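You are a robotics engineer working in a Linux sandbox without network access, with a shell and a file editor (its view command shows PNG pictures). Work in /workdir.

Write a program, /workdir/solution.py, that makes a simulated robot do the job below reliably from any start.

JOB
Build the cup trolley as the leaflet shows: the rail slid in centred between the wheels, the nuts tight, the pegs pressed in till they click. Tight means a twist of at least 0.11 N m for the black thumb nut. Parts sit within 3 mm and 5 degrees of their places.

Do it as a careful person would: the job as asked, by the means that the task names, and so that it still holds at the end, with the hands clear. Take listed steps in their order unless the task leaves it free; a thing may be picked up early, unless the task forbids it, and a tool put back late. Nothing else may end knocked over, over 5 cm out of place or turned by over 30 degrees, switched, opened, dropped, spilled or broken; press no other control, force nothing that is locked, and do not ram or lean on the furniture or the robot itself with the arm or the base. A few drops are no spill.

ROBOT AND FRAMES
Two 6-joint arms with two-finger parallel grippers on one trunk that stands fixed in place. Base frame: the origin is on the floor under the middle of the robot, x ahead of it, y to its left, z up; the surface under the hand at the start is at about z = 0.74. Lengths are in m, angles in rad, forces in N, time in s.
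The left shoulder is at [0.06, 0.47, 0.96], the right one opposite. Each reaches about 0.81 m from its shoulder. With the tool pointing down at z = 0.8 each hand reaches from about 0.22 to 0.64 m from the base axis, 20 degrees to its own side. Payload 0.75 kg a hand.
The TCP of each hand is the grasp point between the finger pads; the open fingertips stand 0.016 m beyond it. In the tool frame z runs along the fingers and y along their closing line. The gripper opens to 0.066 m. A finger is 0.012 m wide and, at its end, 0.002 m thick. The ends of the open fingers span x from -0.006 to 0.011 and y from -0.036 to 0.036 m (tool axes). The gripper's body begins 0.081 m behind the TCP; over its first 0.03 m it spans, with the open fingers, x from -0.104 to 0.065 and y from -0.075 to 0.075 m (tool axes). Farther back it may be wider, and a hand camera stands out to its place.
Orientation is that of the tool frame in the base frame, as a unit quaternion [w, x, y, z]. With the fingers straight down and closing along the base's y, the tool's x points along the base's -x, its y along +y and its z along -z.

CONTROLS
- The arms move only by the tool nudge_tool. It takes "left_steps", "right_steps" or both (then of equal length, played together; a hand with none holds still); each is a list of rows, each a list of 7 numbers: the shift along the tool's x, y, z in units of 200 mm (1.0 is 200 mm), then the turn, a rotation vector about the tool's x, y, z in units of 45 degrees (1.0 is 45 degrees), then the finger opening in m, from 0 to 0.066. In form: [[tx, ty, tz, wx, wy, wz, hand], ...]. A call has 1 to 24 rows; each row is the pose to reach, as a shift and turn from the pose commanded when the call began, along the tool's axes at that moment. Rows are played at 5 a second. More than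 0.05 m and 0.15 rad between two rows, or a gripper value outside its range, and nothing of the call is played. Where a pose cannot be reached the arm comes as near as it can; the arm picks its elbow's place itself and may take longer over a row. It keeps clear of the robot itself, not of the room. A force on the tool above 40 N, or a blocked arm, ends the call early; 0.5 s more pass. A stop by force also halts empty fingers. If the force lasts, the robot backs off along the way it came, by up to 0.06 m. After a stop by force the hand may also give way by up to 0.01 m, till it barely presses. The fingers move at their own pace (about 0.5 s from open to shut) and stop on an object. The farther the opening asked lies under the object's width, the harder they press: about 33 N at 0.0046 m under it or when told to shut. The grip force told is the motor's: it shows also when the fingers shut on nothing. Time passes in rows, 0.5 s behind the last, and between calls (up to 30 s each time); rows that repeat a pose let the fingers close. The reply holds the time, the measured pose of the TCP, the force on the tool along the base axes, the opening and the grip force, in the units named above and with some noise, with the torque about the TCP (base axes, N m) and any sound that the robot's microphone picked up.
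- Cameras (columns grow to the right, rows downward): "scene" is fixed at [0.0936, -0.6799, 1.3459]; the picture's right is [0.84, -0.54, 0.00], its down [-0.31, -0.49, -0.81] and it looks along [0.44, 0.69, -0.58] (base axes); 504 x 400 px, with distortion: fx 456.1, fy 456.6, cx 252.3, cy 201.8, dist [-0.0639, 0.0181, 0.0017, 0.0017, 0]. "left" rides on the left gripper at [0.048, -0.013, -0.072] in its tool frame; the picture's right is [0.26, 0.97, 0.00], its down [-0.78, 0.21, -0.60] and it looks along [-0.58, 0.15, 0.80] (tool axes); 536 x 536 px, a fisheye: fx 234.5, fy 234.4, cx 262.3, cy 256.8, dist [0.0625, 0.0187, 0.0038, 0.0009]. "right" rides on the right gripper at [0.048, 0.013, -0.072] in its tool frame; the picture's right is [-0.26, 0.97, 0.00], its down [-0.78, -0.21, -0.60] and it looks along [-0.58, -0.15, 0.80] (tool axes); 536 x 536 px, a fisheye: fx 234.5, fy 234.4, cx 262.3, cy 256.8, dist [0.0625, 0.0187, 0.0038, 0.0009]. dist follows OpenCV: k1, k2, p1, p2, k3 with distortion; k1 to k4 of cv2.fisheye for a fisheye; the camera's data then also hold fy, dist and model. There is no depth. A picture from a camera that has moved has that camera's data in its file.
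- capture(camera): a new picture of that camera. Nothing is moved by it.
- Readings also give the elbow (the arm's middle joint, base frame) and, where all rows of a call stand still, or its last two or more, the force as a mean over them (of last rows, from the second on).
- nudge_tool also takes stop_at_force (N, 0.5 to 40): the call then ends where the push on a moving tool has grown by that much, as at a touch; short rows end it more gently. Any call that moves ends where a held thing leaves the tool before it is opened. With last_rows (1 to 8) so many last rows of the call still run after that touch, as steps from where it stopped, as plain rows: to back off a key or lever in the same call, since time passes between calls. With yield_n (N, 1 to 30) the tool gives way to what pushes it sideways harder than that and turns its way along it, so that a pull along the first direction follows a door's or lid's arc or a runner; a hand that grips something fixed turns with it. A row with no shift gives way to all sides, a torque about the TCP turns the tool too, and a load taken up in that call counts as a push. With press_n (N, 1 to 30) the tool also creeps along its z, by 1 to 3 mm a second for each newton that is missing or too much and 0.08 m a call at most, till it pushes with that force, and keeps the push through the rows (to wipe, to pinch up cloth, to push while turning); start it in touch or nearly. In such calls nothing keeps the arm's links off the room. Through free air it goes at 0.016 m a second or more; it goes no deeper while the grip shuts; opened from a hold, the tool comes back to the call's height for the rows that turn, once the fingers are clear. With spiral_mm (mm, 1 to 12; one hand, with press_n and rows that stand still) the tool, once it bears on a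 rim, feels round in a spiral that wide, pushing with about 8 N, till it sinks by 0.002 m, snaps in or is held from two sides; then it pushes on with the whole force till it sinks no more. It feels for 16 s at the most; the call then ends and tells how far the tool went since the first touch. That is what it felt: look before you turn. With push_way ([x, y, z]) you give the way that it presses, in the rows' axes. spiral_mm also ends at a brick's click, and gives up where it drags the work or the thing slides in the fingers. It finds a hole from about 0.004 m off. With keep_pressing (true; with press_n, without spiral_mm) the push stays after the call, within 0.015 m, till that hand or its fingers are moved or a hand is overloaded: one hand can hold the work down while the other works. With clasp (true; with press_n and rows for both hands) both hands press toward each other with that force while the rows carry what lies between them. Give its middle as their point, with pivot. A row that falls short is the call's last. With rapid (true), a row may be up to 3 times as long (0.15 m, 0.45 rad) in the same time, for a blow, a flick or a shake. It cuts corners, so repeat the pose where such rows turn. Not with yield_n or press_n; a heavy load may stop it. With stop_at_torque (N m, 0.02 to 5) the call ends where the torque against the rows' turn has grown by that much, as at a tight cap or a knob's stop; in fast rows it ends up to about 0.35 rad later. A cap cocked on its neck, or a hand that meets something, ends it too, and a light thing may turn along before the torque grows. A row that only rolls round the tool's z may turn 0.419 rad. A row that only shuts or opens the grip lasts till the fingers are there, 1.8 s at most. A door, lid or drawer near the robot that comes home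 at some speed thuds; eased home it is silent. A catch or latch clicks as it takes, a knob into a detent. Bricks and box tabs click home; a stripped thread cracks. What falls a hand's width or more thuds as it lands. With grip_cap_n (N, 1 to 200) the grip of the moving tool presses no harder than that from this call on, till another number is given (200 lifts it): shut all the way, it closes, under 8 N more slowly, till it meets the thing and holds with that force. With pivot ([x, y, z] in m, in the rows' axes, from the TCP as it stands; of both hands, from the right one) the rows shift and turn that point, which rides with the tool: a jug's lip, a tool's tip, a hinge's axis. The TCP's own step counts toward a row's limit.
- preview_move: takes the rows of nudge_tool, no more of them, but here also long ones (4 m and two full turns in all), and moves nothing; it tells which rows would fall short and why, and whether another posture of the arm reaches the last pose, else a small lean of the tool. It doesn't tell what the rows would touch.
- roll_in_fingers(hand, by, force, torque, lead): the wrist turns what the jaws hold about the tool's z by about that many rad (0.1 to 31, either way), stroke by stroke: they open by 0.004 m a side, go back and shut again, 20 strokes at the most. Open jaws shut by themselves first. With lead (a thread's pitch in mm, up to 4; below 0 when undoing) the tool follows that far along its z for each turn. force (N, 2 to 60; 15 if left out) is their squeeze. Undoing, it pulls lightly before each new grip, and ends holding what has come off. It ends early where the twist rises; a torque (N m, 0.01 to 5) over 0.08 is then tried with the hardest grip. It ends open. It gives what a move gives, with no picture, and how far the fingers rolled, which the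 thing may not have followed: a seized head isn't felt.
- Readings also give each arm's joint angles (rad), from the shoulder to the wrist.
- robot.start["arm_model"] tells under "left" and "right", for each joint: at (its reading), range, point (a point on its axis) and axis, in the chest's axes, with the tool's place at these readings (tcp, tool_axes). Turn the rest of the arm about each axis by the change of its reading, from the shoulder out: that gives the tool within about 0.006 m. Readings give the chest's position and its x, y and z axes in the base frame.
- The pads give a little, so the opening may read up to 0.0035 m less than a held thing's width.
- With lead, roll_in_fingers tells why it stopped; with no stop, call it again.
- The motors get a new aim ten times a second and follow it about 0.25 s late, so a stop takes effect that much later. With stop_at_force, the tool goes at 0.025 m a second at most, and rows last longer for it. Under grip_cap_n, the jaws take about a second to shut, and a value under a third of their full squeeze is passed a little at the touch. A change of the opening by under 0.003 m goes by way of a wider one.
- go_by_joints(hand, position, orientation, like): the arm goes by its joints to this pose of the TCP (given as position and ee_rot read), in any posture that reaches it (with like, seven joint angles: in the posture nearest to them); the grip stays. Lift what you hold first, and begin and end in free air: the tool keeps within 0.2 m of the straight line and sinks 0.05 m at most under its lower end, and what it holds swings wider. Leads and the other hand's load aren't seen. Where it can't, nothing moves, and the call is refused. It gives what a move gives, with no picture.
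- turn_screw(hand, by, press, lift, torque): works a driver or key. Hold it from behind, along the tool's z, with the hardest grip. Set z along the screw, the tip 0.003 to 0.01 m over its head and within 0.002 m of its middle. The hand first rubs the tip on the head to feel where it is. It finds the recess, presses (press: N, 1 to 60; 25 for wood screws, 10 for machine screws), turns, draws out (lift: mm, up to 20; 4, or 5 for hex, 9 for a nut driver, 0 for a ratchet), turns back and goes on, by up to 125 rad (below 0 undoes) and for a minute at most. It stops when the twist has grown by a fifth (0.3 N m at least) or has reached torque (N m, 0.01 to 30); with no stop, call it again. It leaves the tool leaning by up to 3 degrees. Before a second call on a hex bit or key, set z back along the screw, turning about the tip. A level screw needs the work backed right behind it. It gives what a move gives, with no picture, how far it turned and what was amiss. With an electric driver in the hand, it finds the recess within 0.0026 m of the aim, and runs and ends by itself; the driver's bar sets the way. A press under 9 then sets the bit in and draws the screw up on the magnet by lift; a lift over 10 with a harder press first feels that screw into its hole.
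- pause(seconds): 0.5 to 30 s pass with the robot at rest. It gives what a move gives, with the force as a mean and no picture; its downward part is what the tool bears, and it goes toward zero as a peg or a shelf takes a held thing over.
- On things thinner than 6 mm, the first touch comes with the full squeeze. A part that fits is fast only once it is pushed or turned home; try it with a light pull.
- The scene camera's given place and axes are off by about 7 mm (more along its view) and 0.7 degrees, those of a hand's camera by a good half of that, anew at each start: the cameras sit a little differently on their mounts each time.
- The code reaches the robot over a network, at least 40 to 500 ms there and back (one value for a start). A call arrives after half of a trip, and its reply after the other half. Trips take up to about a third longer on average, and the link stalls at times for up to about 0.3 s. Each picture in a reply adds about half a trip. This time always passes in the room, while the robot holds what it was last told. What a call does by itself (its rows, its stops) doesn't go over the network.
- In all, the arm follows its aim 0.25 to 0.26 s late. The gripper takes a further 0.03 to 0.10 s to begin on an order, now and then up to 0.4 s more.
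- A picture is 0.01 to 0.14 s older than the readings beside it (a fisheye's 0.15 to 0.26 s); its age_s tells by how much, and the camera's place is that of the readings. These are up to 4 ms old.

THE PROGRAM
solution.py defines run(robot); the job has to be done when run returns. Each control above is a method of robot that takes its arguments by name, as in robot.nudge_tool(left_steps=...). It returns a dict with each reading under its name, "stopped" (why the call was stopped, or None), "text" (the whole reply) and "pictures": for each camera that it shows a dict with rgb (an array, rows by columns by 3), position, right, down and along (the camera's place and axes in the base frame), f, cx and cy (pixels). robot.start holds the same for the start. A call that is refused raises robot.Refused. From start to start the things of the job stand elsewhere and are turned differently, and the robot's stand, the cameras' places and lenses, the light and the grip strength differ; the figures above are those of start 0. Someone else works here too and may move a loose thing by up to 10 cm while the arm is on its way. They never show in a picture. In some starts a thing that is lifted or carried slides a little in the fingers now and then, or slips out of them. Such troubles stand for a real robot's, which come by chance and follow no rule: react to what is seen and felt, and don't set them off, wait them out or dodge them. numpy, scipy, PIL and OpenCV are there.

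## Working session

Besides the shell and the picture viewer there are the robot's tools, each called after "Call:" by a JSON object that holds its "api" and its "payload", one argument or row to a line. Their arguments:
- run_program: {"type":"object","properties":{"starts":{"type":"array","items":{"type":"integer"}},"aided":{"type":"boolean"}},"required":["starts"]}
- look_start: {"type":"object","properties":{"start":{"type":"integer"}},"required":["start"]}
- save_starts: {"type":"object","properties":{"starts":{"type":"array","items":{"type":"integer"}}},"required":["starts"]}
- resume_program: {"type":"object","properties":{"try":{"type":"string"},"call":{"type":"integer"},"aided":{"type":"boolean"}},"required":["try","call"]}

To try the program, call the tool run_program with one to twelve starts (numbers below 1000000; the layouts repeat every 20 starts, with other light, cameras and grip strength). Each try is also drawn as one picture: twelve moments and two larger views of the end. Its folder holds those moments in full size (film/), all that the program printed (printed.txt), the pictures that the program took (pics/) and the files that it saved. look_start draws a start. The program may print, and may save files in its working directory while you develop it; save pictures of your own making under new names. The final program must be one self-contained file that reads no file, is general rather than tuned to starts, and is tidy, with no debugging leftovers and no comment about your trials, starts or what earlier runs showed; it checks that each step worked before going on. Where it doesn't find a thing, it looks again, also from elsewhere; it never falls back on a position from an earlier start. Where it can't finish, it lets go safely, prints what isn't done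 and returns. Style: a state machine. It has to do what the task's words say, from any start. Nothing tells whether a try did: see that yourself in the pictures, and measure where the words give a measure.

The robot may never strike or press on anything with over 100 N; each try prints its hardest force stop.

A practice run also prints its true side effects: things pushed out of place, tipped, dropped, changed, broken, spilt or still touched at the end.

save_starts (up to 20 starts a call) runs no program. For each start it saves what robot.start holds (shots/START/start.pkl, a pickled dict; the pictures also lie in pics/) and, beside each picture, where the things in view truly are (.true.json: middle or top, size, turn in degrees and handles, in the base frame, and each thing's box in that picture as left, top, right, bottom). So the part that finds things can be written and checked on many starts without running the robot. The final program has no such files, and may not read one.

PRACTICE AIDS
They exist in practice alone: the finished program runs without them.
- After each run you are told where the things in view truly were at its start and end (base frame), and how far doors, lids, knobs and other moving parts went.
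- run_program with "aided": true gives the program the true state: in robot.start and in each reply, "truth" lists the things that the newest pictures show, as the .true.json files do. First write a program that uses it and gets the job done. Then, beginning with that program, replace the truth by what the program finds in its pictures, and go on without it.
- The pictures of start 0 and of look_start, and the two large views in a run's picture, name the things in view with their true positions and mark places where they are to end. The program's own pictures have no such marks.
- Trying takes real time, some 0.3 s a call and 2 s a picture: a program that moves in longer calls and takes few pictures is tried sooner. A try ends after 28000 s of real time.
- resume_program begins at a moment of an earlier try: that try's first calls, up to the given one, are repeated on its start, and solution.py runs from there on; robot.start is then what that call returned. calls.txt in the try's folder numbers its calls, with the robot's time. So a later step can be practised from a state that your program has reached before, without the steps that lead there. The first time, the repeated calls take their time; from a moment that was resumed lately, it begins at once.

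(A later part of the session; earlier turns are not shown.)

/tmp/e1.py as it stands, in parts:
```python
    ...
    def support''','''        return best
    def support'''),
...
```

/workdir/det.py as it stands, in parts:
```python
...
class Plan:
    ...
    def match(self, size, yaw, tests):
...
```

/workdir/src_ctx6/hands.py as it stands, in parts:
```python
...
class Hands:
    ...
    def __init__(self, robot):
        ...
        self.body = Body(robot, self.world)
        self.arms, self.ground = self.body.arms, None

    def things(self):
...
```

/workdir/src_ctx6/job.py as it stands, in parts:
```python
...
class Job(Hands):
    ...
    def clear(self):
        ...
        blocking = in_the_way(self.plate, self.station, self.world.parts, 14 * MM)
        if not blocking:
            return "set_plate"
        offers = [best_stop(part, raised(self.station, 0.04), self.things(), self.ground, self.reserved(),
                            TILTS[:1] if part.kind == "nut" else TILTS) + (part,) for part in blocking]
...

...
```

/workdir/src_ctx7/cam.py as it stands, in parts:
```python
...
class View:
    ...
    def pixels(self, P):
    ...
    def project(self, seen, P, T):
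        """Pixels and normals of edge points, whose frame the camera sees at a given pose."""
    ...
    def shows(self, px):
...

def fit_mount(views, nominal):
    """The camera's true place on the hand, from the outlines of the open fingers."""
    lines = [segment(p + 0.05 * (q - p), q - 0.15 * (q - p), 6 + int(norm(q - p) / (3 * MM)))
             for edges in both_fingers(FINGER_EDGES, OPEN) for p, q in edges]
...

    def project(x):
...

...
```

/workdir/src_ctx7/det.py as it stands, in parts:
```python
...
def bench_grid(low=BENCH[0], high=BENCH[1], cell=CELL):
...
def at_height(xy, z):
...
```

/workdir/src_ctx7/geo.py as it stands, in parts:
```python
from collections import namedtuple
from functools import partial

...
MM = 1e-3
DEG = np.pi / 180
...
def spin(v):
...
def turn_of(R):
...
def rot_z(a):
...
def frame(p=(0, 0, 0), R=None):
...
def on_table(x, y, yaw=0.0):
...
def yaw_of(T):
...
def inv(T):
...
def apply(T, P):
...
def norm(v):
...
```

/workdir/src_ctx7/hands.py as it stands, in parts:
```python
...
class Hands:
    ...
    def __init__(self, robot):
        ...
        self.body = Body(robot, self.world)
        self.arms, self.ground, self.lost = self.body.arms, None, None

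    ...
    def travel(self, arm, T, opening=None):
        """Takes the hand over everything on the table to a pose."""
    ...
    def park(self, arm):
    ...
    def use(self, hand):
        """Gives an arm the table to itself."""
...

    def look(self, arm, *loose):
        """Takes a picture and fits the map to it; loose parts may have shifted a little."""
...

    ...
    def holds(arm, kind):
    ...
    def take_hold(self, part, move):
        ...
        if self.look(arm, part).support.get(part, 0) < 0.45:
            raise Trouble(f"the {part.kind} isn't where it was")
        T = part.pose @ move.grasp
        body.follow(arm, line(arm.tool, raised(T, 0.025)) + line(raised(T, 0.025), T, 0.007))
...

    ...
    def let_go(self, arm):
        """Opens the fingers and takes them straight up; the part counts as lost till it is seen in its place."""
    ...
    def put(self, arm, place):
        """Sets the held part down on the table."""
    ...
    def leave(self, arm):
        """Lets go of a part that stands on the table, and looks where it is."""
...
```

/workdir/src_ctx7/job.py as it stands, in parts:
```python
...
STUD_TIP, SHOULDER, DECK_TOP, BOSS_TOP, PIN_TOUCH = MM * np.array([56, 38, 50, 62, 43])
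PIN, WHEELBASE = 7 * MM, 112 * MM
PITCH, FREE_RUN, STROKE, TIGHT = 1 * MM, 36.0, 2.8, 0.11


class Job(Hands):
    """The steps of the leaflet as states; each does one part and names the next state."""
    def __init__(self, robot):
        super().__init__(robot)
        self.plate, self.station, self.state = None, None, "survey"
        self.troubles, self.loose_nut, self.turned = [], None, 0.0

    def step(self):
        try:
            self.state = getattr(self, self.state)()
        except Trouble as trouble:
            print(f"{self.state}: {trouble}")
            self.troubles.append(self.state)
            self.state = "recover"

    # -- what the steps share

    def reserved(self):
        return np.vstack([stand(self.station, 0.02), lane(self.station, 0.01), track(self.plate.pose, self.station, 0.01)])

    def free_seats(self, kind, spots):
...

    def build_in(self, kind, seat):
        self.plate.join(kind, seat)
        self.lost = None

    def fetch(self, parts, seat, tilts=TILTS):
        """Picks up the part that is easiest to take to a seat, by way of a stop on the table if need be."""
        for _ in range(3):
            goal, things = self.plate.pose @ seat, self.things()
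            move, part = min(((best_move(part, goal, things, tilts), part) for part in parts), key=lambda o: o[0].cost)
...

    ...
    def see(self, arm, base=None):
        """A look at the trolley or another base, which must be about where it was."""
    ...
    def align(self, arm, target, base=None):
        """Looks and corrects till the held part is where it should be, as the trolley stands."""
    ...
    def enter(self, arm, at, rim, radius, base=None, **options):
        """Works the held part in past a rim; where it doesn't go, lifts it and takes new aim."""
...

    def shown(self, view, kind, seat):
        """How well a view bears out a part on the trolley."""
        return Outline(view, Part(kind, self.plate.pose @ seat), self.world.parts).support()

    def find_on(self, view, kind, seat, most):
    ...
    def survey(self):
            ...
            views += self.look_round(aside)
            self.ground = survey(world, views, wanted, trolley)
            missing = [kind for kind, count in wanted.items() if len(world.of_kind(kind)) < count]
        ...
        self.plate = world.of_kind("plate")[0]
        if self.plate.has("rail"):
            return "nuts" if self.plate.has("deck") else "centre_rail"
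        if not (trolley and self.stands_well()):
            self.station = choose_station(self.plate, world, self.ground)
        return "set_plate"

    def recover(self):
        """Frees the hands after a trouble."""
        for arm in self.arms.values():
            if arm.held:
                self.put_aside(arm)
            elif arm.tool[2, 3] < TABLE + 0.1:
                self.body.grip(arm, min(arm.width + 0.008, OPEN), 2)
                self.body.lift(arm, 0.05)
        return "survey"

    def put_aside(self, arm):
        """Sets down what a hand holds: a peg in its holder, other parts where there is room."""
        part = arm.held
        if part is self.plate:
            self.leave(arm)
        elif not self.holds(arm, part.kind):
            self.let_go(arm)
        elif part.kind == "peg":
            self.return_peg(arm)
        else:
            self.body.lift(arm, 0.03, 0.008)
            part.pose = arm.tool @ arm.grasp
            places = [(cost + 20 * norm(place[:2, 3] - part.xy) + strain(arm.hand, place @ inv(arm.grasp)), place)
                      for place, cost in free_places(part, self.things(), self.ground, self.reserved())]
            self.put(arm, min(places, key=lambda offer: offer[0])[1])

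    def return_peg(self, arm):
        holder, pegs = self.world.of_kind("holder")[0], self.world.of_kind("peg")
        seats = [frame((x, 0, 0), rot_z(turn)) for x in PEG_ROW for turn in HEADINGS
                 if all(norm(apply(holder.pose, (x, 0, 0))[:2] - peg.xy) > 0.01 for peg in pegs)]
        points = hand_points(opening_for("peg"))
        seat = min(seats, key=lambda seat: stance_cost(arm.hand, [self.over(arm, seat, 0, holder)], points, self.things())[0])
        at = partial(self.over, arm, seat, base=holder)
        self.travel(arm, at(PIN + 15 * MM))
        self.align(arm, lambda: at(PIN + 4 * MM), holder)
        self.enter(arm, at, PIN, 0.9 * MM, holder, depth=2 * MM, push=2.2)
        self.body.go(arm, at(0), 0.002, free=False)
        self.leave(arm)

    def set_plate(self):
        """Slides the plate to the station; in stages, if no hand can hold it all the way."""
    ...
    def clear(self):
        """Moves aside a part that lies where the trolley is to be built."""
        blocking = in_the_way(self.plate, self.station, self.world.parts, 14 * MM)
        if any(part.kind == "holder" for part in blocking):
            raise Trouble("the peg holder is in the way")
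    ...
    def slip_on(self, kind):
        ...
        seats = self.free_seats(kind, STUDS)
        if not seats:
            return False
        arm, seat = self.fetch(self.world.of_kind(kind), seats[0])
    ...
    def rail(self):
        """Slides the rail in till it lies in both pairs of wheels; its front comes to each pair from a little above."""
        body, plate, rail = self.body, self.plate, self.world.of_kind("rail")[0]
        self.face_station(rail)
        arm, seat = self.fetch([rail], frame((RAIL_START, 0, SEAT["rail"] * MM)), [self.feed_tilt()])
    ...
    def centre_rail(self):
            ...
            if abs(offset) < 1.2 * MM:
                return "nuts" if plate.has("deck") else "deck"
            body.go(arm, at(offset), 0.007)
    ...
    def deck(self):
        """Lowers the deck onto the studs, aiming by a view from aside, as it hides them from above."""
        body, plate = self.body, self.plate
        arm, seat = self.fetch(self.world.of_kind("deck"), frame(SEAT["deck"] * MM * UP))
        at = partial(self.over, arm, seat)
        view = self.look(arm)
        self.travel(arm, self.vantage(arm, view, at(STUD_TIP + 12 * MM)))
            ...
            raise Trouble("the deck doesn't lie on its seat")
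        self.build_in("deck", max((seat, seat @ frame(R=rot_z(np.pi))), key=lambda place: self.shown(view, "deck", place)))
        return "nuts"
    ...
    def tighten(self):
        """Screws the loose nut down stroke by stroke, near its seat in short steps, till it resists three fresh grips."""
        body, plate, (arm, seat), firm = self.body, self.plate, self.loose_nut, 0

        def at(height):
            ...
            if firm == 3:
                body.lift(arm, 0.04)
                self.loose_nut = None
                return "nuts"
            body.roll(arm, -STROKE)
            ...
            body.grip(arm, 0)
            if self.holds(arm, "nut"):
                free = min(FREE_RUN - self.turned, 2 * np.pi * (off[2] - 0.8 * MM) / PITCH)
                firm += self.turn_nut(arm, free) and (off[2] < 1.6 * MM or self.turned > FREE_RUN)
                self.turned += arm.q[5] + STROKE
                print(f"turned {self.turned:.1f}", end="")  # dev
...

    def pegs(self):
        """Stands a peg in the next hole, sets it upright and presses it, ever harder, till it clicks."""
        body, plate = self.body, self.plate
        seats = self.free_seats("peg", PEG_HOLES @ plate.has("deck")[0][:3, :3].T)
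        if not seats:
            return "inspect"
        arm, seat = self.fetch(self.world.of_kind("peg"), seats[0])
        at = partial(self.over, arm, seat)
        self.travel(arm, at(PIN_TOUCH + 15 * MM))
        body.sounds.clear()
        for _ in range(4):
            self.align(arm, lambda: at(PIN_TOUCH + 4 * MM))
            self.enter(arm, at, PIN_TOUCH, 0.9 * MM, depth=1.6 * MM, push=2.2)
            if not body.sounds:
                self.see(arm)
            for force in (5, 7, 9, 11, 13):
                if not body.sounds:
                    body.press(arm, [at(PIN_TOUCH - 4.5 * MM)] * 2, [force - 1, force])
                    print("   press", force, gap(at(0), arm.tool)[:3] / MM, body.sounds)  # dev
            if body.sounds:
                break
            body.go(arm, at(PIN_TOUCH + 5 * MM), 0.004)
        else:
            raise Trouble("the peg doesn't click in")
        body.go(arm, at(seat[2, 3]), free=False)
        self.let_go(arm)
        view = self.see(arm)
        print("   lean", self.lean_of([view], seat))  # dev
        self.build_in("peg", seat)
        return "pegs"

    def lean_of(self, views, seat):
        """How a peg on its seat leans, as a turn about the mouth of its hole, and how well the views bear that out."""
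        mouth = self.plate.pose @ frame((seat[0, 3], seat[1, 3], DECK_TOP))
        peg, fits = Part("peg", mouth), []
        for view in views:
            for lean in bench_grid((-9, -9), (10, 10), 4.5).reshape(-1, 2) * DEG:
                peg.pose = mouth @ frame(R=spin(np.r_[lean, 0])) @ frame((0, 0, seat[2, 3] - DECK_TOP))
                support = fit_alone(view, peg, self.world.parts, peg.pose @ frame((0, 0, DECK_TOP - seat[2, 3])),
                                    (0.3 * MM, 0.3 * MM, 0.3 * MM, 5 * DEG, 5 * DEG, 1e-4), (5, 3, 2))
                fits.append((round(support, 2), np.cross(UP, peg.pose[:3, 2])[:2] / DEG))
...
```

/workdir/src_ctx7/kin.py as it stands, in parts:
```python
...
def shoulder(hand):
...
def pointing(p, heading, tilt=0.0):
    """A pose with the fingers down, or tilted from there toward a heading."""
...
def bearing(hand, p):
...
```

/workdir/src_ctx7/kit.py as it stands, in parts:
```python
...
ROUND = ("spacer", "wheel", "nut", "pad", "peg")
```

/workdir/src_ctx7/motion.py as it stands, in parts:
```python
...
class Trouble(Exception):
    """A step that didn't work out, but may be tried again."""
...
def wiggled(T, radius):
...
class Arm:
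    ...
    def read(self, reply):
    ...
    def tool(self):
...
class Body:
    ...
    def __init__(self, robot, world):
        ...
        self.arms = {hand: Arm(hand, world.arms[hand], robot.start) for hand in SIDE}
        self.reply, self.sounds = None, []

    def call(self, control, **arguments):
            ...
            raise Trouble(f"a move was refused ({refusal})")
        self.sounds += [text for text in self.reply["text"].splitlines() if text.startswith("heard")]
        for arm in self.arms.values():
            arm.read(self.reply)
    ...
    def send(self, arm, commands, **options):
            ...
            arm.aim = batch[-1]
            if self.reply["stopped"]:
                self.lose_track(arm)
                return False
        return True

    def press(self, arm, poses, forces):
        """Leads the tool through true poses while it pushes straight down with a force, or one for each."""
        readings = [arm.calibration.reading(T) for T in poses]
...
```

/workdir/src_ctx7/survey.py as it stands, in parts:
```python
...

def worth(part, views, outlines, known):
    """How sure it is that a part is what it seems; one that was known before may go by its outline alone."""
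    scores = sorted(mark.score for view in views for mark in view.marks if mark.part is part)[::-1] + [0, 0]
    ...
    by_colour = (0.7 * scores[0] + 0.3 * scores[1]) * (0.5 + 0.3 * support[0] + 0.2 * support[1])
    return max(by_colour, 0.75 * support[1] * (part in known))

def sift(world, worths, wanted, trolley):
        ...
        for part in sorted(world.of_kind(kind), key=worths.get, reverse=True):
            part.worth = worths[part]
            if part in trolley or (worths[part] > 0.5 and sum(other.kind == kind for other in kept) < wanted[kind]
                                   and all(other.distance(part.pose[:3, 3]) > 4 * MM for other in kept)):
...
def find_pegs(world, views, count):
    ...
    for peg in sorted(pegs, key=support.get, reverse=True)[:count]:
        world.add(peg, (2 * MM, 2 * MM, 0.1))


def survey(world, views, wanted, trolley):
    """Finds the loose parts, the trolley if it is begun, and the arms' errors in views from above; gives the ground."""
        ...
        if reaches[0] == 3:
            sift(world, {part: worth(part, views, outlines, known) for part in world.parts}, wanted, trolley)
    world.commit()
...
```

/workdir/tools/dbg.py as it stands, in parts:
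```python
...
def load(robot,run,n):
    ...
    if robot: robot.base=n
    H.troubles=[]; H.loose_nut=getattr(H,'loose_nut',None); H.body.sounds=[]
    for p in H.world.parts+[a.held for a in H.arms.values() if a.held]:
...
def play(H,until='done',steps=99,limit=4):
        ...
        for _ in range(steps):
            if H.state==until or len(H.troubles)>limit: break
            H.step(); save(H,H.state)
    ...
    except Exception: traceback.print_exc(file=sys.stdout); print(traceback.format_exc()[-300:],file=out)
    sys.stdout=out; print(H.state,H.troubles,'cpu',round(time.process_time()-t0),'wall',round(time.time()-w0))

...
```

```bash
cd /workdir/tools; export PYTHONPATH=/workdir/tools; python3 /tmp/e1.py; cat > /tmp/e2.py <<'E'
from ed import edit
edit('src/cam.py',
('''

def fit_mount(''','''
    def strike_out(self, px):
        """Takes the edges at some pixels out of the picture."""
        keep = np.ones(self.clear.shape, np.float32)
        for p in np.round(px).astype(int).tolist():
            cv2.circle(keep, p, 2, 0, -1)
        self.slope = [slope * keep[..., None] for slope in self.slope]


def fit_mount('''))
s=open('/workdir/src/survey.py').read()
s+='''

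def hunt(views, part, others):
    """Finds where a part that fell has come to rest, by the edges that the other parts don't explain; gives the support."""
    for view in views:
        view.strike_out(np.vstack([view.pixels(apply(other.pose, Outline(view, other, others, 1).P)) for other in others]))
    far, turn = (0.096, 0) if part.kind in ROUND else (0.024, 10 * DEG)
    leans = [(0, 0)] if part.kind in ROUND else [(0, 0), (0, 0.1), (0, -0.1)] + [(0.2, 0), (-0.2, 0)] * (part.kind == "deck")
    offers, fits, R = [], [], rot_z(yaw_of(part.pose))
    for xy in bench_grid(part.xy - far, part.xy + far + MM, 0.024).reshape(-1, 2):
        near = min(other.distance(at_height(xy, 0)) for other in others) < part.radius
        for height in np.arange(0, 0.051, 0.0125)[:5 if near else 1]:
            for lean in leans[:None if height else 1]:
                part.pose = frame(at_height(xy, height), R @ spin((*lean, 0)))
                offers += [outline.search(12 * MM, turn) for outline in (Outline(view, part) for view in views[:2])
                           if len(outline.P) > 15]
    for _, pose in sorted(offers, key=lambda offer: -offer[0])[:25]:
        part.pose = pose
        fit_alone(views, part, others, pose, np.repeat((6 * MM, 10 * DEG), 3), (9, 7, 5, 4, 3, 3, 2, 2))
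        fits.append((np.mean([Outline(view, part).support() for view in views]), part.pose))
    support, part.pose = max(fits, key=lambda fit: fit[0], default=(0, part.pose))
    return support
'''
open('/workdir/src/survey.py','w').write(s)
E
python3 /tmp/e2.py; sed -n 1,30p cal6.py; grep -n "seat\|^ L.* plate" ../runs/025_start40/log.txt | sed -n 1,30p | cut -c1-100
```

```text
import sys; sys.path.insert(0,'/workdir/tools')
from dbg import *
import kit
def looks(run):
    C=calls(run); out=[]
    with open(f'/workdir/runs/{run}/looks.pkl','rb') as f:
        while True:
            try: L=pickle.load(f)
            except EOFError: return out
            L['pic']=C[L['n']][2]['pictures'][L['hand']]; L['pic']=dict(L['pic'],rgb=np.asarray(L['pic']['rgb'],np.uint8)); L['run']=run; out.append(L)
def mkview(L):
    v=View(L['pic']); v.mask_hand(L['mount'],L['opening']); v.pose=L.setdefault('pose',L['tool']@L['mount']); v.tool=v.pose@inv(L['mount']); return v
def shape(S,kind,joined):
    s=S[kind]
    for k,p in joined: s=s.joined(S[k],p)
    return s
def mkparts(L,S):
    if 'P' not in L: L['P']=[[k,p,j,False] for k,p,j in L['parts'] if norm(p[:3,3]-L['tool'][:3,3])<0.19]+([[*L['held'],[],True]] if L['held'] else [])
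    out=[]
    for k,p,j,h in L['P']: q=Part(k,p); q.shape=shape(S,k,j); q.joined=j; q.held=h; out.append(q)
    return out
def calibrate(LL,G,KEYS,SD,rounds=4,reach=2):
    keys=[k for kk in KEYS.values() for k in kk.split()]; G0=dict(G); n=len(keys)
    for it in range(rounds):
        S=make_shapes(G); S2={k:make_shapes(dict(G,**{k:G[k]+0.1})) for k in keys}
        H=np.diag([SD.get(k,0.7)**-2 for k in keys]); b=-H@np.array([G[k]-G0[k] for k in keys]); sups={}
        for L in LL:
            v=mkview(L); parts=mkparts(L,S); eye=v.pose[:3,3]
            for inner in range(3):
                OO=[o for o in (Outline(v,p,parts) for p in parts) if len(o.P)>=8 and o.support()>0.5]
18: L47 l plate 0.88 [-0.2 -0.1 -0. ]
19: L52 l plate 0.91 [-0.   0.3  0. ]
20: L56 l plate 0.89 [0.1 0.5 0.5]
30: L64 l plate 0.91 [ 0.3 -0.5  0. ] held 0.81 [ 0.4 -0.2 -0.7 -0.  -0.   0. ] w15.5
31: L69 l plate 0.90 [-0.1 -0.1  0.1] held 0.83 [ 0.1 -0.1 -0.2 -0.  -0.   0. ] w15.5
32: L75 l plate 0.88 [ 0.  -0.2  0. ] held 0.81 [ 0.  -0.  -0.1 -0.  -0.   0. ] w15.5
36: L85 l plate 0.86 [ 0.4 -0.5 -0.1]
37:   seat 0.96 -0.5
43: L94 r plate 0.83 [0.2 0.  0.2] held 0.78 [ 0.9  0.6 -2.4 -0.  -0.  -0. ] w15.6
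44: L99 r plate 0.84 [ 0.  -0.1  0. ] held 0.83 [ 0.2  0.  -0.4  0.  -0.  -0. ] w15.6
45: L104 r plate 0.85 [-0.  0.  0.] held 0.84 [ 0.1  0.1 -0.2 -0.  -0.   0. ] w15.6
46: L110 r plate 0.86 [-0.1  0.1 -0.1] held 0.44 [ 0.9  0.4  0.4 -0.   0.   0. ] w15.6
47: L115 r plate 0.91 [-0. -0.  0.] held 0.43 [-1.9 -0.3 -0.7  0.   0.  -0. ] w15.6
50: L124 r plate 0.86 [-0.5  0.5 -0.4]
51:   seat 0.98 0.0
57: L133 r plate 0.88 [ 0.1 -0.3 -0.1] held 0.90 [ 0.7  0.1 -1.3 -0.  -0.   0. ] w15.7
58: L137 r plate 0.85 [ 0.1 -0.1 -0. ] held 0.90 [ 0.1  0.1 -0.2 -0.  -0.   0. ] w15.7
59: L140 r plate 0.89 [-0.1  0.1  0. ] held 0.83 [ 0.1  0.1 -0.2  0.  -0.   0. ] w15.7
63: L150 r plate 0.90 [ 0.1 -0.4  0.6]
64:   seat 0.97 0.0
70: L158 r plate 0.87 [-0.6 -0.2  0.1] held 0.87 [-0.  -0.2  0.1 -0.  -0.   0. ] w15.6
71: L163 r plate 0.87 [ 0.  0. -0.] held 0.92 [-0.1 -0.   0.1 -0.  -0.   0. ] w15.6
72: L169 r plate 0.84 [ 0.   0.1 -0. ] held 0.82 [ 0.1  0.1 -0.2 -0.  -0.   0. ] w15.6
76: L177 r plate 0.86 [ 0.9 -0.5  0.1]
77:   seat 0.85 0.5
85: L185 r plate 0.80 [ 0.5  0.  -0. ] held 0.70 [ 0.3  0.1 -0.7  0.  -0.  -0. ] w34.9
86: L190 r plate 0.83 [-0.1  0.1 -0. ] held 0.71 [-0.  0.  0.  0.  0. -0.] w34.9
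87: L196 r plate 0.86 [ 0.2 -0.   0.1] held 0.74 [-0.  -0.   0.1  0.   0.  -0. ] w34.9
88: L198 r plate 0.85 [ 0.  -0.1  0. ] held 0.73 [-0.  0.  0.  0. -0. -0.] w34.9
91: L207 r plate 0.72 [-0.2 -0.  -0.1]
```

```bash
cd /workdir/tools; export PYTHONPATH=/workdir/tools; cat > /tmp/e3.py <<'E'
from ed import edit
edit('src/motion.py',
('''            if self.reply["stopped"]:
                self.lose_track(arm)
                return False
        return True
''','''            if self.reply["stopped"]:
                self.lose_track(arm)
                if "left the tool" in self.reply["stopped"] and arm.held:
                    raise Trouble(f"the {arm.held.kind} slipped out of the fingers")
                return False
        return True
'''),
('''        self.reply, self.sounds = None, []''','''        self.reply, self.clicked = None, False'''),
('''        self.sounds += [text for text in self.reply["text"].splitlines() if text.startswith("heard")]
''','''        heard = " ".join(text for text in self.reply["text"].splitlines() if text.startswith("heard"))
        self.clicked |= "snap" in heard or "click" in heard
        if heard:  # dev
            print("  ", heard)  # dev
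'''))
edit('src/hands.py',
('''        self.arms, self.ground, self.lost = self.body.arms, None, None''',
 '''        self.arms, self.ground = self.body.arms, None
        self.lost, self.misses = None, []'''),
('''    def look(self, arm, *loose):''','''    def look_closely(self, xy, *loose):
        """Pictures of one place from three sides."""
        arm, views = self.use(min(SIDE, key=lambda hand: norm(xy - shoulder(hand)[:2]))), []
        self.body.retrack(arm)
        for aside in ((-0.02, -0.06, 0), (-0.02, 0.06, 0), (-0.09, 0, 0)):
            p = at_height(xy, 0.15) + rot_z(bearing(arm.hand, xy)) @ aside
            poses = [pointing(p, bearing(arm.hand, p), tilt) for tilt in TILTS]
            self.travel(arm, poses[stance_cost(arm.hand, poses, hand_points(OPEN), self.things()).argmin()], OPEN)
            views.append(self.look(arm, *loose))
        return views

    def look(self, arm, *loose):'''),
('''            raise Trouble(f"the {part.kind} isn't where it was")
        T = part.pose''','''            self.misses.append(Part(part.kind, part.pose))
            raise Trouble(f"the {part.kind} isn't where it was")
        T = part.pose'''))
edit('src/survey.py',
('''def worth(part, views, outlines, known):
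    """How sure it is that a part is what it seems; one that was known before may go by its outline alone."""''',
'''def worth(part, views, outlines, known, misses):
    """How sure it is that a part is what it seems: by colour, or by its outline if it was known; less where a close look missed it."""'''),
('''    return max(by_colour, 0.75 * support[1] * (part in known))''',
'''    missed = sum(miss.kind == part.kind and norm(miss.xy - part.xy) < 0.015 for miss in misses)
    return max(by_colour, 0.75 * support[1] * (part in known)) * 0.8 ** missed'''),
("def survey(world, views, wanted, trolley):","def survey(world, views, wanted, trolley, misses):"),
("worth(part, views, outlines, known) for","worth(part, views, outlines, known, misses) for"),
('''            part.worth = worths[part]
''','''            part.worth = worths[part]  # dev
'''),
('''        world.add(peg, (2 * MM, 2 * MM, 0.1))''','''        print(f"   peg {support[peg]:.2f}")  # dev
        if support[peg] > 0.3:
            world.add(peg, (2 * MM, 2 * MM, 0.1))'''))
edit('src/job.py',
('''        self.troubles, self.loose_nut, self.turned = [], None, 0.0
''','''        self.troubles, self.loose_nut, self.turned = [], None, 0.0
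'''),
("survey(world, views, wanted, trolley)","survey(world, views, wanted, trolley, self.misses)"),
('''        for _ in range(3):
            goal, things = self.plate.pose @ seat, self.things()''','''        parts = [part for part in parts if part.pose[2, 3] > TABLE + 3 * MM] or parts
        for _ in range(3):
            goal, things = self.plate.pose @ seat, self.things()'''),
(('''    def recover(self):''','''    def return_peg('''),'''    def recover(self):
        """Frees the hands after a trouble."""
        for arm in self.arms.values():
            if arm.held:
                self.put_aside(arm)
            elif arm.tool[2, 3] < TABLE + 0.1:
                self.body.grip(arm, min(max(arm.width + 0.008, 0.029), OPEN), 2)
                self.body.lift(arm, 0.05)
        return "search" if self.lost and self.lost is not self.plate else "survey"

    def put_aside(self, arm):
        """Sets down what a hand holds: a peg in its holder, other parts where there is room, failing that where they are."""
        part = arm.held
        if part is self.plate:
            self.leave(arm)
        elif not self.holds(arm, part.kind) or self.troubles[-2:] == ["recover"] * 2:
            self.let_go(arm)
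        elif part.kind == "peg" and self.troubles[-1] != "recover":
            self.return_peg(arm)
        else:
            self.body.lift(arm, 0.03, 0.008)
            part.pose = arm.tool @ arm.grasp
            places = [(cost + 20 * norm(place[:2, 3] - part.xy) + strain(arm.hand, place @ inv(arm.grasp)), place)
                      for place, cost in free_places(part, self.things(), self.ground, self.reserved())]
            if not places:
                raise Trouble(f"there is no room for the {part.kind}")
            self.put(arm, min(places, key=lambda offer: offer[0])[1])

    def search(self):
        """Looks for a lost part round the place where it left the fingers; it may have fallen on its seat."""
        part, plate, self.lost = self.lost, self.plate, None
        if part in self.world.parts:
            self.world.remove(part)
        views = self.look_closely(part.xy, plate)
        support, place = hunt(views, part, self.world.parts), inv(plate.pose) @ part.pose
        print(f"   hunt {part.kind} {support:.2f}", place[:3, 3] / MM, turn_of(place[:3, :3]) / DEG)  # dev
        if support < 0.4 or part.pose[2, 2] < np.cos(35 * DEG):
            return "survey"
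        if not self.take_as_seated(part.kind, place, views[0]):
            if part.pose[2, 3] < TABLE + 3 * MM:
                part.pose = on_table(*part.xy, yaw_of(part.pose))
            self.world.add(part, (2 * MM, 2 * MM, 2 * DEG))
        return [state for state in self.troubles if state not in ("recover", "search", "survey")][-1]

    def take_as_seated(self, kind, place, view):
        """Builds in a part that was found at a place on the trolley, if that is its seat; a nut may be just on its stud."""
        spots = STUDS if kind in ("spacer", "wheel", "nut") else [place[:3, 3] * (kind == "rail", 0, 0)]
        for seat in self.free_seats(kind, spots):
            off = place[:3, 3] - seat[:3, 3]
            if kind != "peg" and norm(off[:2]) < 3 * MM and -4 * MM < off[2] < (9 if kind == "nut" else 3) * MM \\
                    and (kind in ROUND or abs(place[1, 0]) < 0.05 and abs(seat[0, 3]) < 0.05):
                self.build_in(kind, self.right_way_round(view, seat) if kind == "deck" else seat)
                if kind == "nut":
                    arms = sorted(self.arms.values(), key=lambda arm: norm((self.plate.pose @ seat)[:3, 3] - shoulder(arm.hand)))
                    self.loose_nut, self.turned = (arms[0], seat), 0.0
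                return True
        return False

'''),
('''    def shown(self, view, kind, seat):
        """How well a view bears out a part on the trolley."""
        return Outline(view, Part(kind, self.plate.pose @ seat), self.world.parts).support()
''','''    def right_way_round(self, view, seat):
        """The deck's seat, turned so that its peg holes lie as a view shows them."""
        return max((seat, seat @ frame(R=rot_z(np.pi))),
                   key=lambda place: Outline(view, Part("deck", self.plate.pose @ place), self.world.parts).support())
'''),
('''max((seat, seat @ frame(R=rot_z(np.pi))), key=lambda place: self.shown(view, "deck", place)))''','''self.right_way_round(view, seat))'''),
('''        if any(part.kind == "holder" for part in blocking):''','''        if not blocking:
            return "set_plate"
        if any(part.kind == "holder" for part in blocking):'''),
('''        body, plate, rail = self.body, self.plate, self.world.of_kind("rail")[0]
''','''        if self.plate.has("rail"):
            return "centre_rail"
        body, plate, rail = self.body, self.plate, self.world.of_kind("rail")[0]
'''),
('''                return "nuts" if plate.has("deck") else "deck"''','''                return "pad" if len(plate.has("nut")) == len(STUDS) else "deck"'''),
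('''        body, plate = self.body, self.plate
        arm, seat = self.fetch(self.world.of_kind("deck")''','''        body, plate = self.body, self.plate
        if plate.has("deck"):
            return "nuts"
        arm, seat = self.fetch(self.world.of_kind("deck")'''),
('''        if not seats:
            return "pad"''','''        if not seats:
            return "pad" if self.plate.has("pad") else "centre_rail"'''),
('''        body, plate, (arm, seat), firm = self.body, self.plate, self.loose_nut, 0
''','''        if not self.loose_nut:
            return "nuts"
        body, plate, (arm, seat), firm = self.body, self.plate, self.loose_nut, 0
'''),
('''                self.loose_nut = None
                raise Trouble("the nut isn't on its stud")''','''                self.loose_nut, self.lost = None, Part("nut", plate.pose @ seat)
                raise Trouble("the nut isn't on its stud")'''),
('''            if self.holds(arm, "nut"):
                free''','''            if self.holds(arm, "nut"):
                if off[2] > 4.8 * MM and self.turned != 2 * STROKE - 0.3:
                    body.press(arm, [arm.tool], [2.2])
                free'''),
(('''    def pegs(self):''',None),'''    def pegs(self):
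        """Stands a peg in the next hole and presses it in."""
        body, plate = self.body, self.plate
        seats = self.free_seats("peg", PEG_HOLES @ plate.has("deck")[0][:3, :3].T)
        if not seats:
            return "finish"
        arm, seat = self.fetch(self.world.of_kind("peg"), seats[0])
        at = partial(self.over, arm, seat)
        self.travel(arm, at(PIN_TOUCH + 15 * MM))
        body.clicked = False
        for _ in range(4):
            self.align(arm, lambda: at(PIN_TOUCH + 4 * MM))
            self.enter(arm, at, PIN_TOUCH, 0.9 * MM, depth=2 * MM, push=2.2)
            if self.press_home(arm, at):
                break
            body.go(arm, at(PIN_TOUCH + 5 * MM), 0.004)
        else:
            raise Trouble("the peg doesn't find its hole")
        body.go(arm, at(seat[2, 3]), free=False)
        self.let_go(arm)
        self.build_in("peg", seat)
        if not body.clicked:
            self.unclicked += 1
        view = self.see(arm)  # dev
        plate.take_off("peg")  # dev
        print("   lean", self.lean_of([view], seat))  # dev
        plate.join("peg", seat)  # dev
        return "pegs"

    def press_home(self, arm, at):
        """Sets the held peg upright and presses it, ever harder, till it clicks; tells whether it is in its hole."""
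        body = self.body
        if not body.clicked:
            self.see(arm)
        for force in range(5, 25, 2):
            if body.clicked:
                break
            aim = at(PIN_TOUCH - 4.5 * MM)
            way = [aim] * 2 if force < 16 else wiggled(aim, 0.5 * MM)
            body.press(arm, way, [force - 1] + [force] * (len(way) - 1))
            print("   press", force, gap(at(0), arm.tool)[:3] / MM)  # dev
            if force > 6 and gap(at(PIN_TOUCH), arm.tool)[2] > -2.5 * MM and not body.clicked:
                return False
        return True

    def lean_of(self, views, seat):  # dev
        mouth = self.plate.pose @ frame((seat[0, 3], seat[1, 3], DECK_TOP))  # dev
        peg, fits = Part("peg", mouth), []  # dev
        for lean in bench_grid((-9, -9), (10, 10), 4.5).reshape(-1, 2) * DEG:  # dev
            peg.pose = mouth @ frame(R=spin(np.r_[lean, 0])) @ frame((0, 0, seat[2, 3] - DECK_TOP))  # dev
            support = fit_alone(views, peg, self.world.parts, peg.pose @ frame((0, 0, DECK_TOP - seat[2, 3])), (0.3 * MM, 0.3 * MM, 0.3 * MM, 5 * DEG, 5 * DEG, 1e-4), (5, 3, 2))  # dev
            fits.append((round(support, 2), np.cross(UP, peg.pose[:3, 2])[:2] / DEG))  # dev
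        return max(fits, key=lambda fit: fit[0])  # dev

    def finish(self):
        """Takes the hands clear."""
        for arm in self.arms.values():
            self.park(arm)
        return "done"
'''),
('''        self.troubles, self.loose_nut, self.turned = [], None, 0.0
''','''        self.troubles, self.loose_nut, self.turned, self.unclicked = [], None, 0.0, 0
'''),
(" and self.turned != 2 * STROKE - 0.3",""))
E
python3 /tmp/e3.py; cd ..; sed -i 's/H.body.sounds=\[\]/H.body.clicked=False; H.misses=getattr(H,"misses",[]); H.unclicked=0/' tools/dbg.py; cd src; python3 -c "import job"; grep -n "off\[2\] > 4.8" -B8 -A8 job.py | head -40; grep "nut 0" ../runs/025_start4[01]/log.txt | head -12 | cut -c1-150
```

```text
445-            print(f"   nut {support:.2f}", off / MM, gap(arm.tool, at(seat[2, 3] + off[2]))[:3] / MM, end=" ")  # dev
446-            if support < 0.4:
447-                self.loose_nut, self.lost = None, Part("nut", plate.pose @ seat)
448-                raise Trouble("the nut isn't on its stud")
449-            plate.join("nut", raised(seat, off[2] * (not firm)))
450-            body.reach(arm, at(seat[2, 3] + off[2]), 0.7 * MM, 1.5 * MM, 3)
451-            body.grip(arm, 0)
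452-            if self.holds(arm, "nut"):
453:                if off[2] > 4.8 * MM:
454-                    body.press(arm, [arm.tool], [2.2])
455-                free = min(FREE_RUN - self.turned, 2 * np.pi * (off[2] - 0.8 * MM) / PITCH)
456-                firm += self.turn_nut(arm, free) and (off[2] < 1.6 * MM or self.turned > FREE_RUN)
457-                self.turned += arm.q[5] + STROKE
458-                print(f"turned {self.turned:.1f}", end="")  # dev
459-            print()  # dev
460-        raise Trouble("the nut doesn't get tight")
461-
../runs/025_start40/log.txt: L36 l nut 0.99 [ 0.6  0.2 -0. ]
../runs/025_start40/log.txt: L39 l nut 0.73 [ 0.4 -1.2  0. ]
../runs/025_start40/log.txt: L45 l nut 0.89 [ 0.5 -1.2 -0. ]
../runs/025_start40/log.txt: L399 l nut 0.84 [0.5 0.5 0. ]
../runs/025_start40/log.txt: L402 l nut 0.61 [ 0.3 -0.5 -0. ]
../runs/025_start40/log.txt:   nut 0.91 [-0.   0.1  5.5] [ 2.3 -1.6 -3.1] [29.6] 0.08 turned 10.8
../runs/025_start40/log.txt:   nut 0.84 [0.  0.1 4.6] [ 0.  1. -1.] [24.0] 0.05 turned 16.4
../runs/025_start40/log.txt:   nut 0.92 [-0.   0.2  3.9] [-1.2  0.4 -2.8] [19.3] 0.08 turned 22.0
../runs/025_start40/log.txt:   nut 0.84 [0.1 0.1 3.2] [-0.7  0.1 -1.9] [14.0] 0.06 turned 27.5
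../runs/025_start40/log.txt:   nut 0.83 [0.2 0.2 1.9] [-1.4  0.3 -1.3] [6.8] -0.01 turned 33.1
../runs/025_start40/log.txt:   nut 0.86 [0.2 0.1 1. ] [-0.8 -0.3 -2.6] [1.5] 0.01 0.03 0.02 0.04 -0.01 -0.02 0.05 0.02 0.01 0.08 0.07 0.26 turned 38.5
../runs/025_start40/log.txt:   nut 0.73 [ 0.4  0.4 -0.2] [-0.4 -0.7 -1.8] 0.24 turned 38.8Traceback (most recent call last):
  File "<string>", line 1, in <module>
    import job
  File "/workdir/src/job.py", line 1, in <module>
    from hands import *
  File "/workdir/src/hands.py", line 1, in <module>
    from plan import *
  File "/workdir/src/plan.py", line 1, in <module>
    from motion import *
  File "/workdir/src/motion.py", line 1, in <module>
    from survey import *
  File "/workdir/src/survey.py", line 1, in <module>
    from world import *
  File "/workdir/src/world.py", line 1, in <module>
    from kin import *
  File "/workdir/src/kin.py", line 1, in <module>
    from det import *
  File "/workdir/src/det.py", line 1, in <module>
    from cam import *
  File "/workdir/src/cam.py", line 1, in <module>
    from kit import *
  File "/workdir/src/kit.py", line 1, in <module>
    from geo import *
  File "/workdir/src/geo.py", line 4, in <module>
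    import cv2
ModuleNotFoundError: No module named 'cv2'
```

```bash
cd /workdir/tools; export PYTHONPATH=$PYTHONPATH:/workdir/tools; cat > /tmp/e4.py <<'E'
from ed import edit
edit('src/job.py',
(('''    def step(self):''','''    # -- what the steps share'''),'''    def step(self):
        """Runs the present state; a trouble leads to recovery, and too many without progress to giving up."""
        try:
            self.state, self.steps = getattr(self, self.state)(), self.steps + 1
        except (Trouble, ValueError, IndexError) as trouble:
            print(f"{self.state}: {trouble}")
            import traceback; isinstance(trouble, Trouble) or print(traceback.format_exc()); self.history.append(self.state)  # dev
            self.troubles.append(self.state)
            self.state = "recover"
        if self.state != "done" and (len(self.troubles) > PATIENCE or self.steps > MOST_STEPS):
            self.state = self.give_up()

'''),
('''        self.plate, self.station, self.state = None, None, "survey"
''','''        self.plate, self.station, self.state, self.steps = None, None, "survey", 0
        self.history = []  # dev
'''),
('''PITCH, FREE_RUN, STROKE, TIGHT = 1 * MM, 36.0, 2.8, 0.11
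''','''PITCH, FREE_RUN, STROKE, TIGHT = 1 * MM, 36.0, 2.8, 0.11
PATIENCE, MOST_STEPS = 7, 150
'''),
('''        self.plate.join(kind, seat)
        self.lost = None
''','''        self.plate.join(kind, seat)
        self.lost, self.troubles = None, []
'''),
('''        part, plate, self.lost = self.lost, self.plate, None
''','''        part, plate, self.lost = self.lost, self.plate, None
        broken_off = [state for state in self.troubles if state not in ("recover", "search")][-1]
'''),
('''        return [state for state in self.troubles if state not in ("recover", "search", "survey")][-1]
''','''        return broken_off
'''),
('''                body.lift(arm, 0.04)
                self.loose_nut = None
''','''                body.lift(arm, 0.04)
                self.loose_nut, self.troubles = None, []
'''),
('''        for arm in self.arms.values():
            self.park(arm)
        return "done"
''','''        for arm in self.arms.values():
            self.park(arm)
        print(f"not done: {self.unclicked} of the pegs didn't click" if self.unclicked else "the trolley is built")
        return "done"

    def give_up(self):
        """Lets go safely, and tells what isn't done."""
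        for arm in self.arms.values():
            for release in (self.put_aside, self.let_go):
                with suppress(Trouble):
                    if arm.held:
                        release(arm)
            with suppress(Trouble):
                self.body.grip(arm, max(arm.opening, 0.029), 2)
                self.park(arm)
        left = [f"{COUNT[kind] - built} x {kind}" for kind in SEAT
                for built in [len(self.plate.has(kind)) if self.plate else 0] if built < COUNT[kind]]
        print("not done:", ", ".join(left + ["tightening a nut"] * bool(self.loose_nut)) or "taking the hands clear")
        return "done"


def run(robot):
    job = Job(robot)
    while job.state != "done":
        job.step()
'''))
edit('src/geo.py',("from functools import partial","from contextlib import suppress\nfrom functools import partial"))
edit('tools/dbg.py',("len(H.troubles)>limit","len(H.history)>limit"),("print(H.state,H.troubles,","print(H.state,H.history,"),("H.troubles=[];","H.troubles=[]; H.history=[]; H.steps=0;"))
E
python3 /tmp/e4.py; cat > build.py <<'E'
import re,sys,py_compile
MODS='geo kit cam det kin world survey motion plan hands job'.split()
HEAD='''"""Builds the cup trolley as its leaflet shows.

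The hand cameras find the parts by colour and outline; the same pictures tell how the soft arms differ from their
readings. A state machine then does the leaflet's steps one part at a time, and checks each before it goes on.
"""
'''
out=[HEAD]
for m in MODS:
    L=[l for l in open(f'/workdir/src/{m}.py').read().split('\n') if not re.match(r'from (%s) import \*'%'|'.join(MODS),l) and not l.rstrip().endswith('# dev')]
    out.append('\n'.join(L).strip('\n')+'\n\n')
s=out[0]+'\n'.join(out[1:]).rstrip()+'\n'
s=re.sub(r'\n\n\n+(    )',r'\n\n\1',s)
dst=sys.argv[1] if len(sys.argv)>1 else '/workdir/solution.py'
open(dst,'w').write(s); py_compile.compile(dst,doraise=True); print(dst,len(s.split('\n')),'lines, longest',max(map(len,s.split('\n'))))
E
cat > runner.py <<'E'
import sys; sys.path.insert(0,'/workdir/tools')
from dbg import *
def run(robot):
    robot=Tap(robot); H=Job(robot); play(H,'done',90,5)
E
python3 build.py /tmp/sol.py; cd /tmp; python3 -c "import sol"; python3 -m pyflakes sol.py 2>&1 | head; cd /workdir/tools; cat > hunt1.py <<'E'
from tru1 import *
run=sys.argv[1]; LL={L['n']:L for L in light(run)}
for a in sys.argv[2:]:
    n,kind=a.split(':'); L=LL[int(n)]; v=mkview(L); parts=[p for p in mkparts(L,SHAPES) if not p.held]; pl=[p for p in parts if p.kind=='plate'][0]
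    p=Part(kind,frame(apply(v.tool,(0,0,0.02))*(1,1,0)+(0.02,0.01,0.8),pl.pose[:3,:3])); t=time.time(); s=hunt([v],p,parts); T=inv(pl.pose)@p.pose
    print(a,round(s,2),T[:3,3]/MM,turn_of(T[:3,:3])/DEG,round(time.time()-t))
E
python3 hunt1.py 025_start40 85:spacer 124:spacer 150:spacer 177:spacer 207:wheel 56:spacer 56:wheel 56:nut 207:nut 56:pad
```

```text
/tmp/sol.py 2217 lines, longest 135
python3.13: No module named pyflakes
85:spacer 0.79 [141.9 -98.5  38.5] [29.6 -7.5  0. ] 1
124:spacer 0.88 [ 128.5 -109.6   52.6] [ 3.6 17.8 -0. ] 1
150:spacer 0.59 [-55.3  23.8  12.8] [-15.   -6.1  -0. ] 1
177:spacer 0.61 [-56.7 -25.7  13.4] [-2.7 -3.3  0. ] 1
207:wheel 0.66 [55.5 26.  21.3] [0.  0.4 0. ] 2
56:spacer 0.46 [ 5.1 56.2 -0.2] [ 8.   0.6 -0. ] 1
56:wheel 0.28 [ 142.3 -120.    39.8] [ 1.2  2.2 -0. ] 2
56:nut 0.39 [130.3 -37.3  30.5] [-4.6  1.5 -0. ] 1
207:nut 0.79 [ 147.7 -109.2   49.8] [ 4.5 20.8 -0. ] 1
56:pad 0.45 [27.8 66.4 49.2] [6.9 5.1 0. ] 1
```

```bash
cd /workdir/tools; sed -i "s/L=LL\[int(n)\]; v=mkview(L);/L=LL[int(n)]; L['P']=[[k,p,j,False] for k,p,j in L['parts']]; v=mkview(L);/" hunt1.py; python3 hunt1.py 025_start40 85:spacer 124:spacer 150:spacer 177:spacer 207:wheel 56:spacer 56:wheel 56:nut 207:nut 56:pad 207:pad 207:spacer; grep -n "seat" -B1 ../runs/025_start41/log.txt | grep " L" | cut -c1-40 | tr '\n' ' '
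```

```text
85:spacer 0.74 [137.6 -93.8  39.6] [29.9 -7.  -0. ] 1
124:spacer 0.9 [ 152.  -132.7   33.1] [31.2 -7.9 -0.1] 2
150:spacer 0.73 [ 18.  -84.3  52.7] [ 6.8 27.4  0. ] 1
177:spacer 0.61 [-56.7 -25.7  13.4] [-2.7 -3.3  0. ] 1
207:wheel 0.66 [55.5 26.  21.3] [0.  0.4 0. ] 2
56:spacer 0.46 [ 5.1 56.2 -0.2] [ 8.   0.6 -0. ] 1
56:wheel 0.29 [15.2 55.6 50.2] [ 2.4  0.  -0. ] 2
56:nut 0.45 [ 126.6 -107.8   30. ] [ 8.8  0.4 -0. ] 1
207:nut 0.77 [170.6  -0.2  12.4] [37.  12.2  0. ] 1
56:pad 0.45 [27.8 66.4 49.2] [6.9 5.1 0. ] 2
207:pad 0.52 [165.4  20.5  50.7] [-1.4 -2.2  0. ] 2
207:spacer 0.78 [ 151.9 -100.7   49.8] [28.8 -5.8 -0.1] 2
42- L95 r plate 0.81 [-0.3  0.9 -0.5] 56- L122 r plate 0.80 [ 1.4  2.8 -0.3] 69- L146 r plate 0.87 [0.4 0.9 0.2] 82- L175 r plate 0.84 [0.3 0.2 0.2] 96- L202 r plate 0.71 [ 0.1  1.7 -1.4] 111- L240 r plate 0.69 [ 1.2  0.1 -0.5] 125- L271 r plate 0.74 [ 0.8  1.4 -0. ] 139- L300 r plate 0.71 [1.7 0.1 1.2] 
```

```bash
cd /workdir/tools; cat >> hunt1.py <<'E'
    ims=globals().setdefault('ims',[]); ims.append(crop(v,v.pixels(p.pose[:3,3]),70,2.5,[Outline(v,p).project()[0]],gamma=0.7))
grid(ims,4,'/workdir/v/a.png')
E
python3 hunt1.py 025_start40 85:spacer 124:spacer 150:spacer 207:nut >/dev/null
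```

```text
(no output)
```

View /workdir/v/a.png

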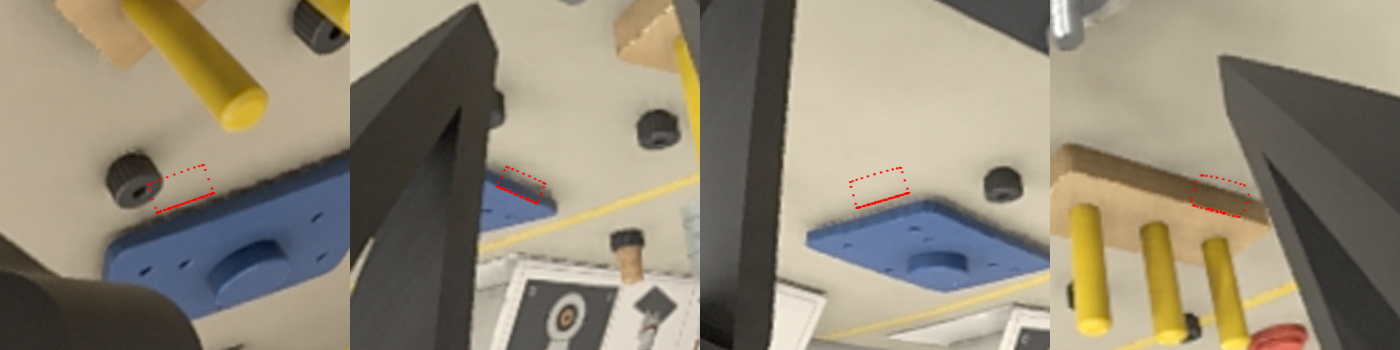

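```bash
cd /workdir; sort -k3 -n mem.log | tail -2 | cut -c1-150; tail -2 mem.log | cut -c1-150; pgrep -fa "free|mem" | head -3; python3 - <<'E'
from tools.ed import edit
edit('src/survey.py',("fits.append((np.mean([Outline(view, part).support() for view in views]), part.pose))","fits.append((np.mean([Outline(view, part).support() for view in views]) * part.pose[2, 2], part.pose))"))
E
cp tools/runner.py solution.py
```

```text
13:49:54 1332 2.49 9
13:49:34 1318 3.22 9
14:07:55 560 0.27 2
14:08:15 374 0.46 2
6 [kworker/R-kvfree_rcu_reclaim]
37 [kworker/R-bpf_arena_free]
2003 /bin/bash tools/memlog.sh
```

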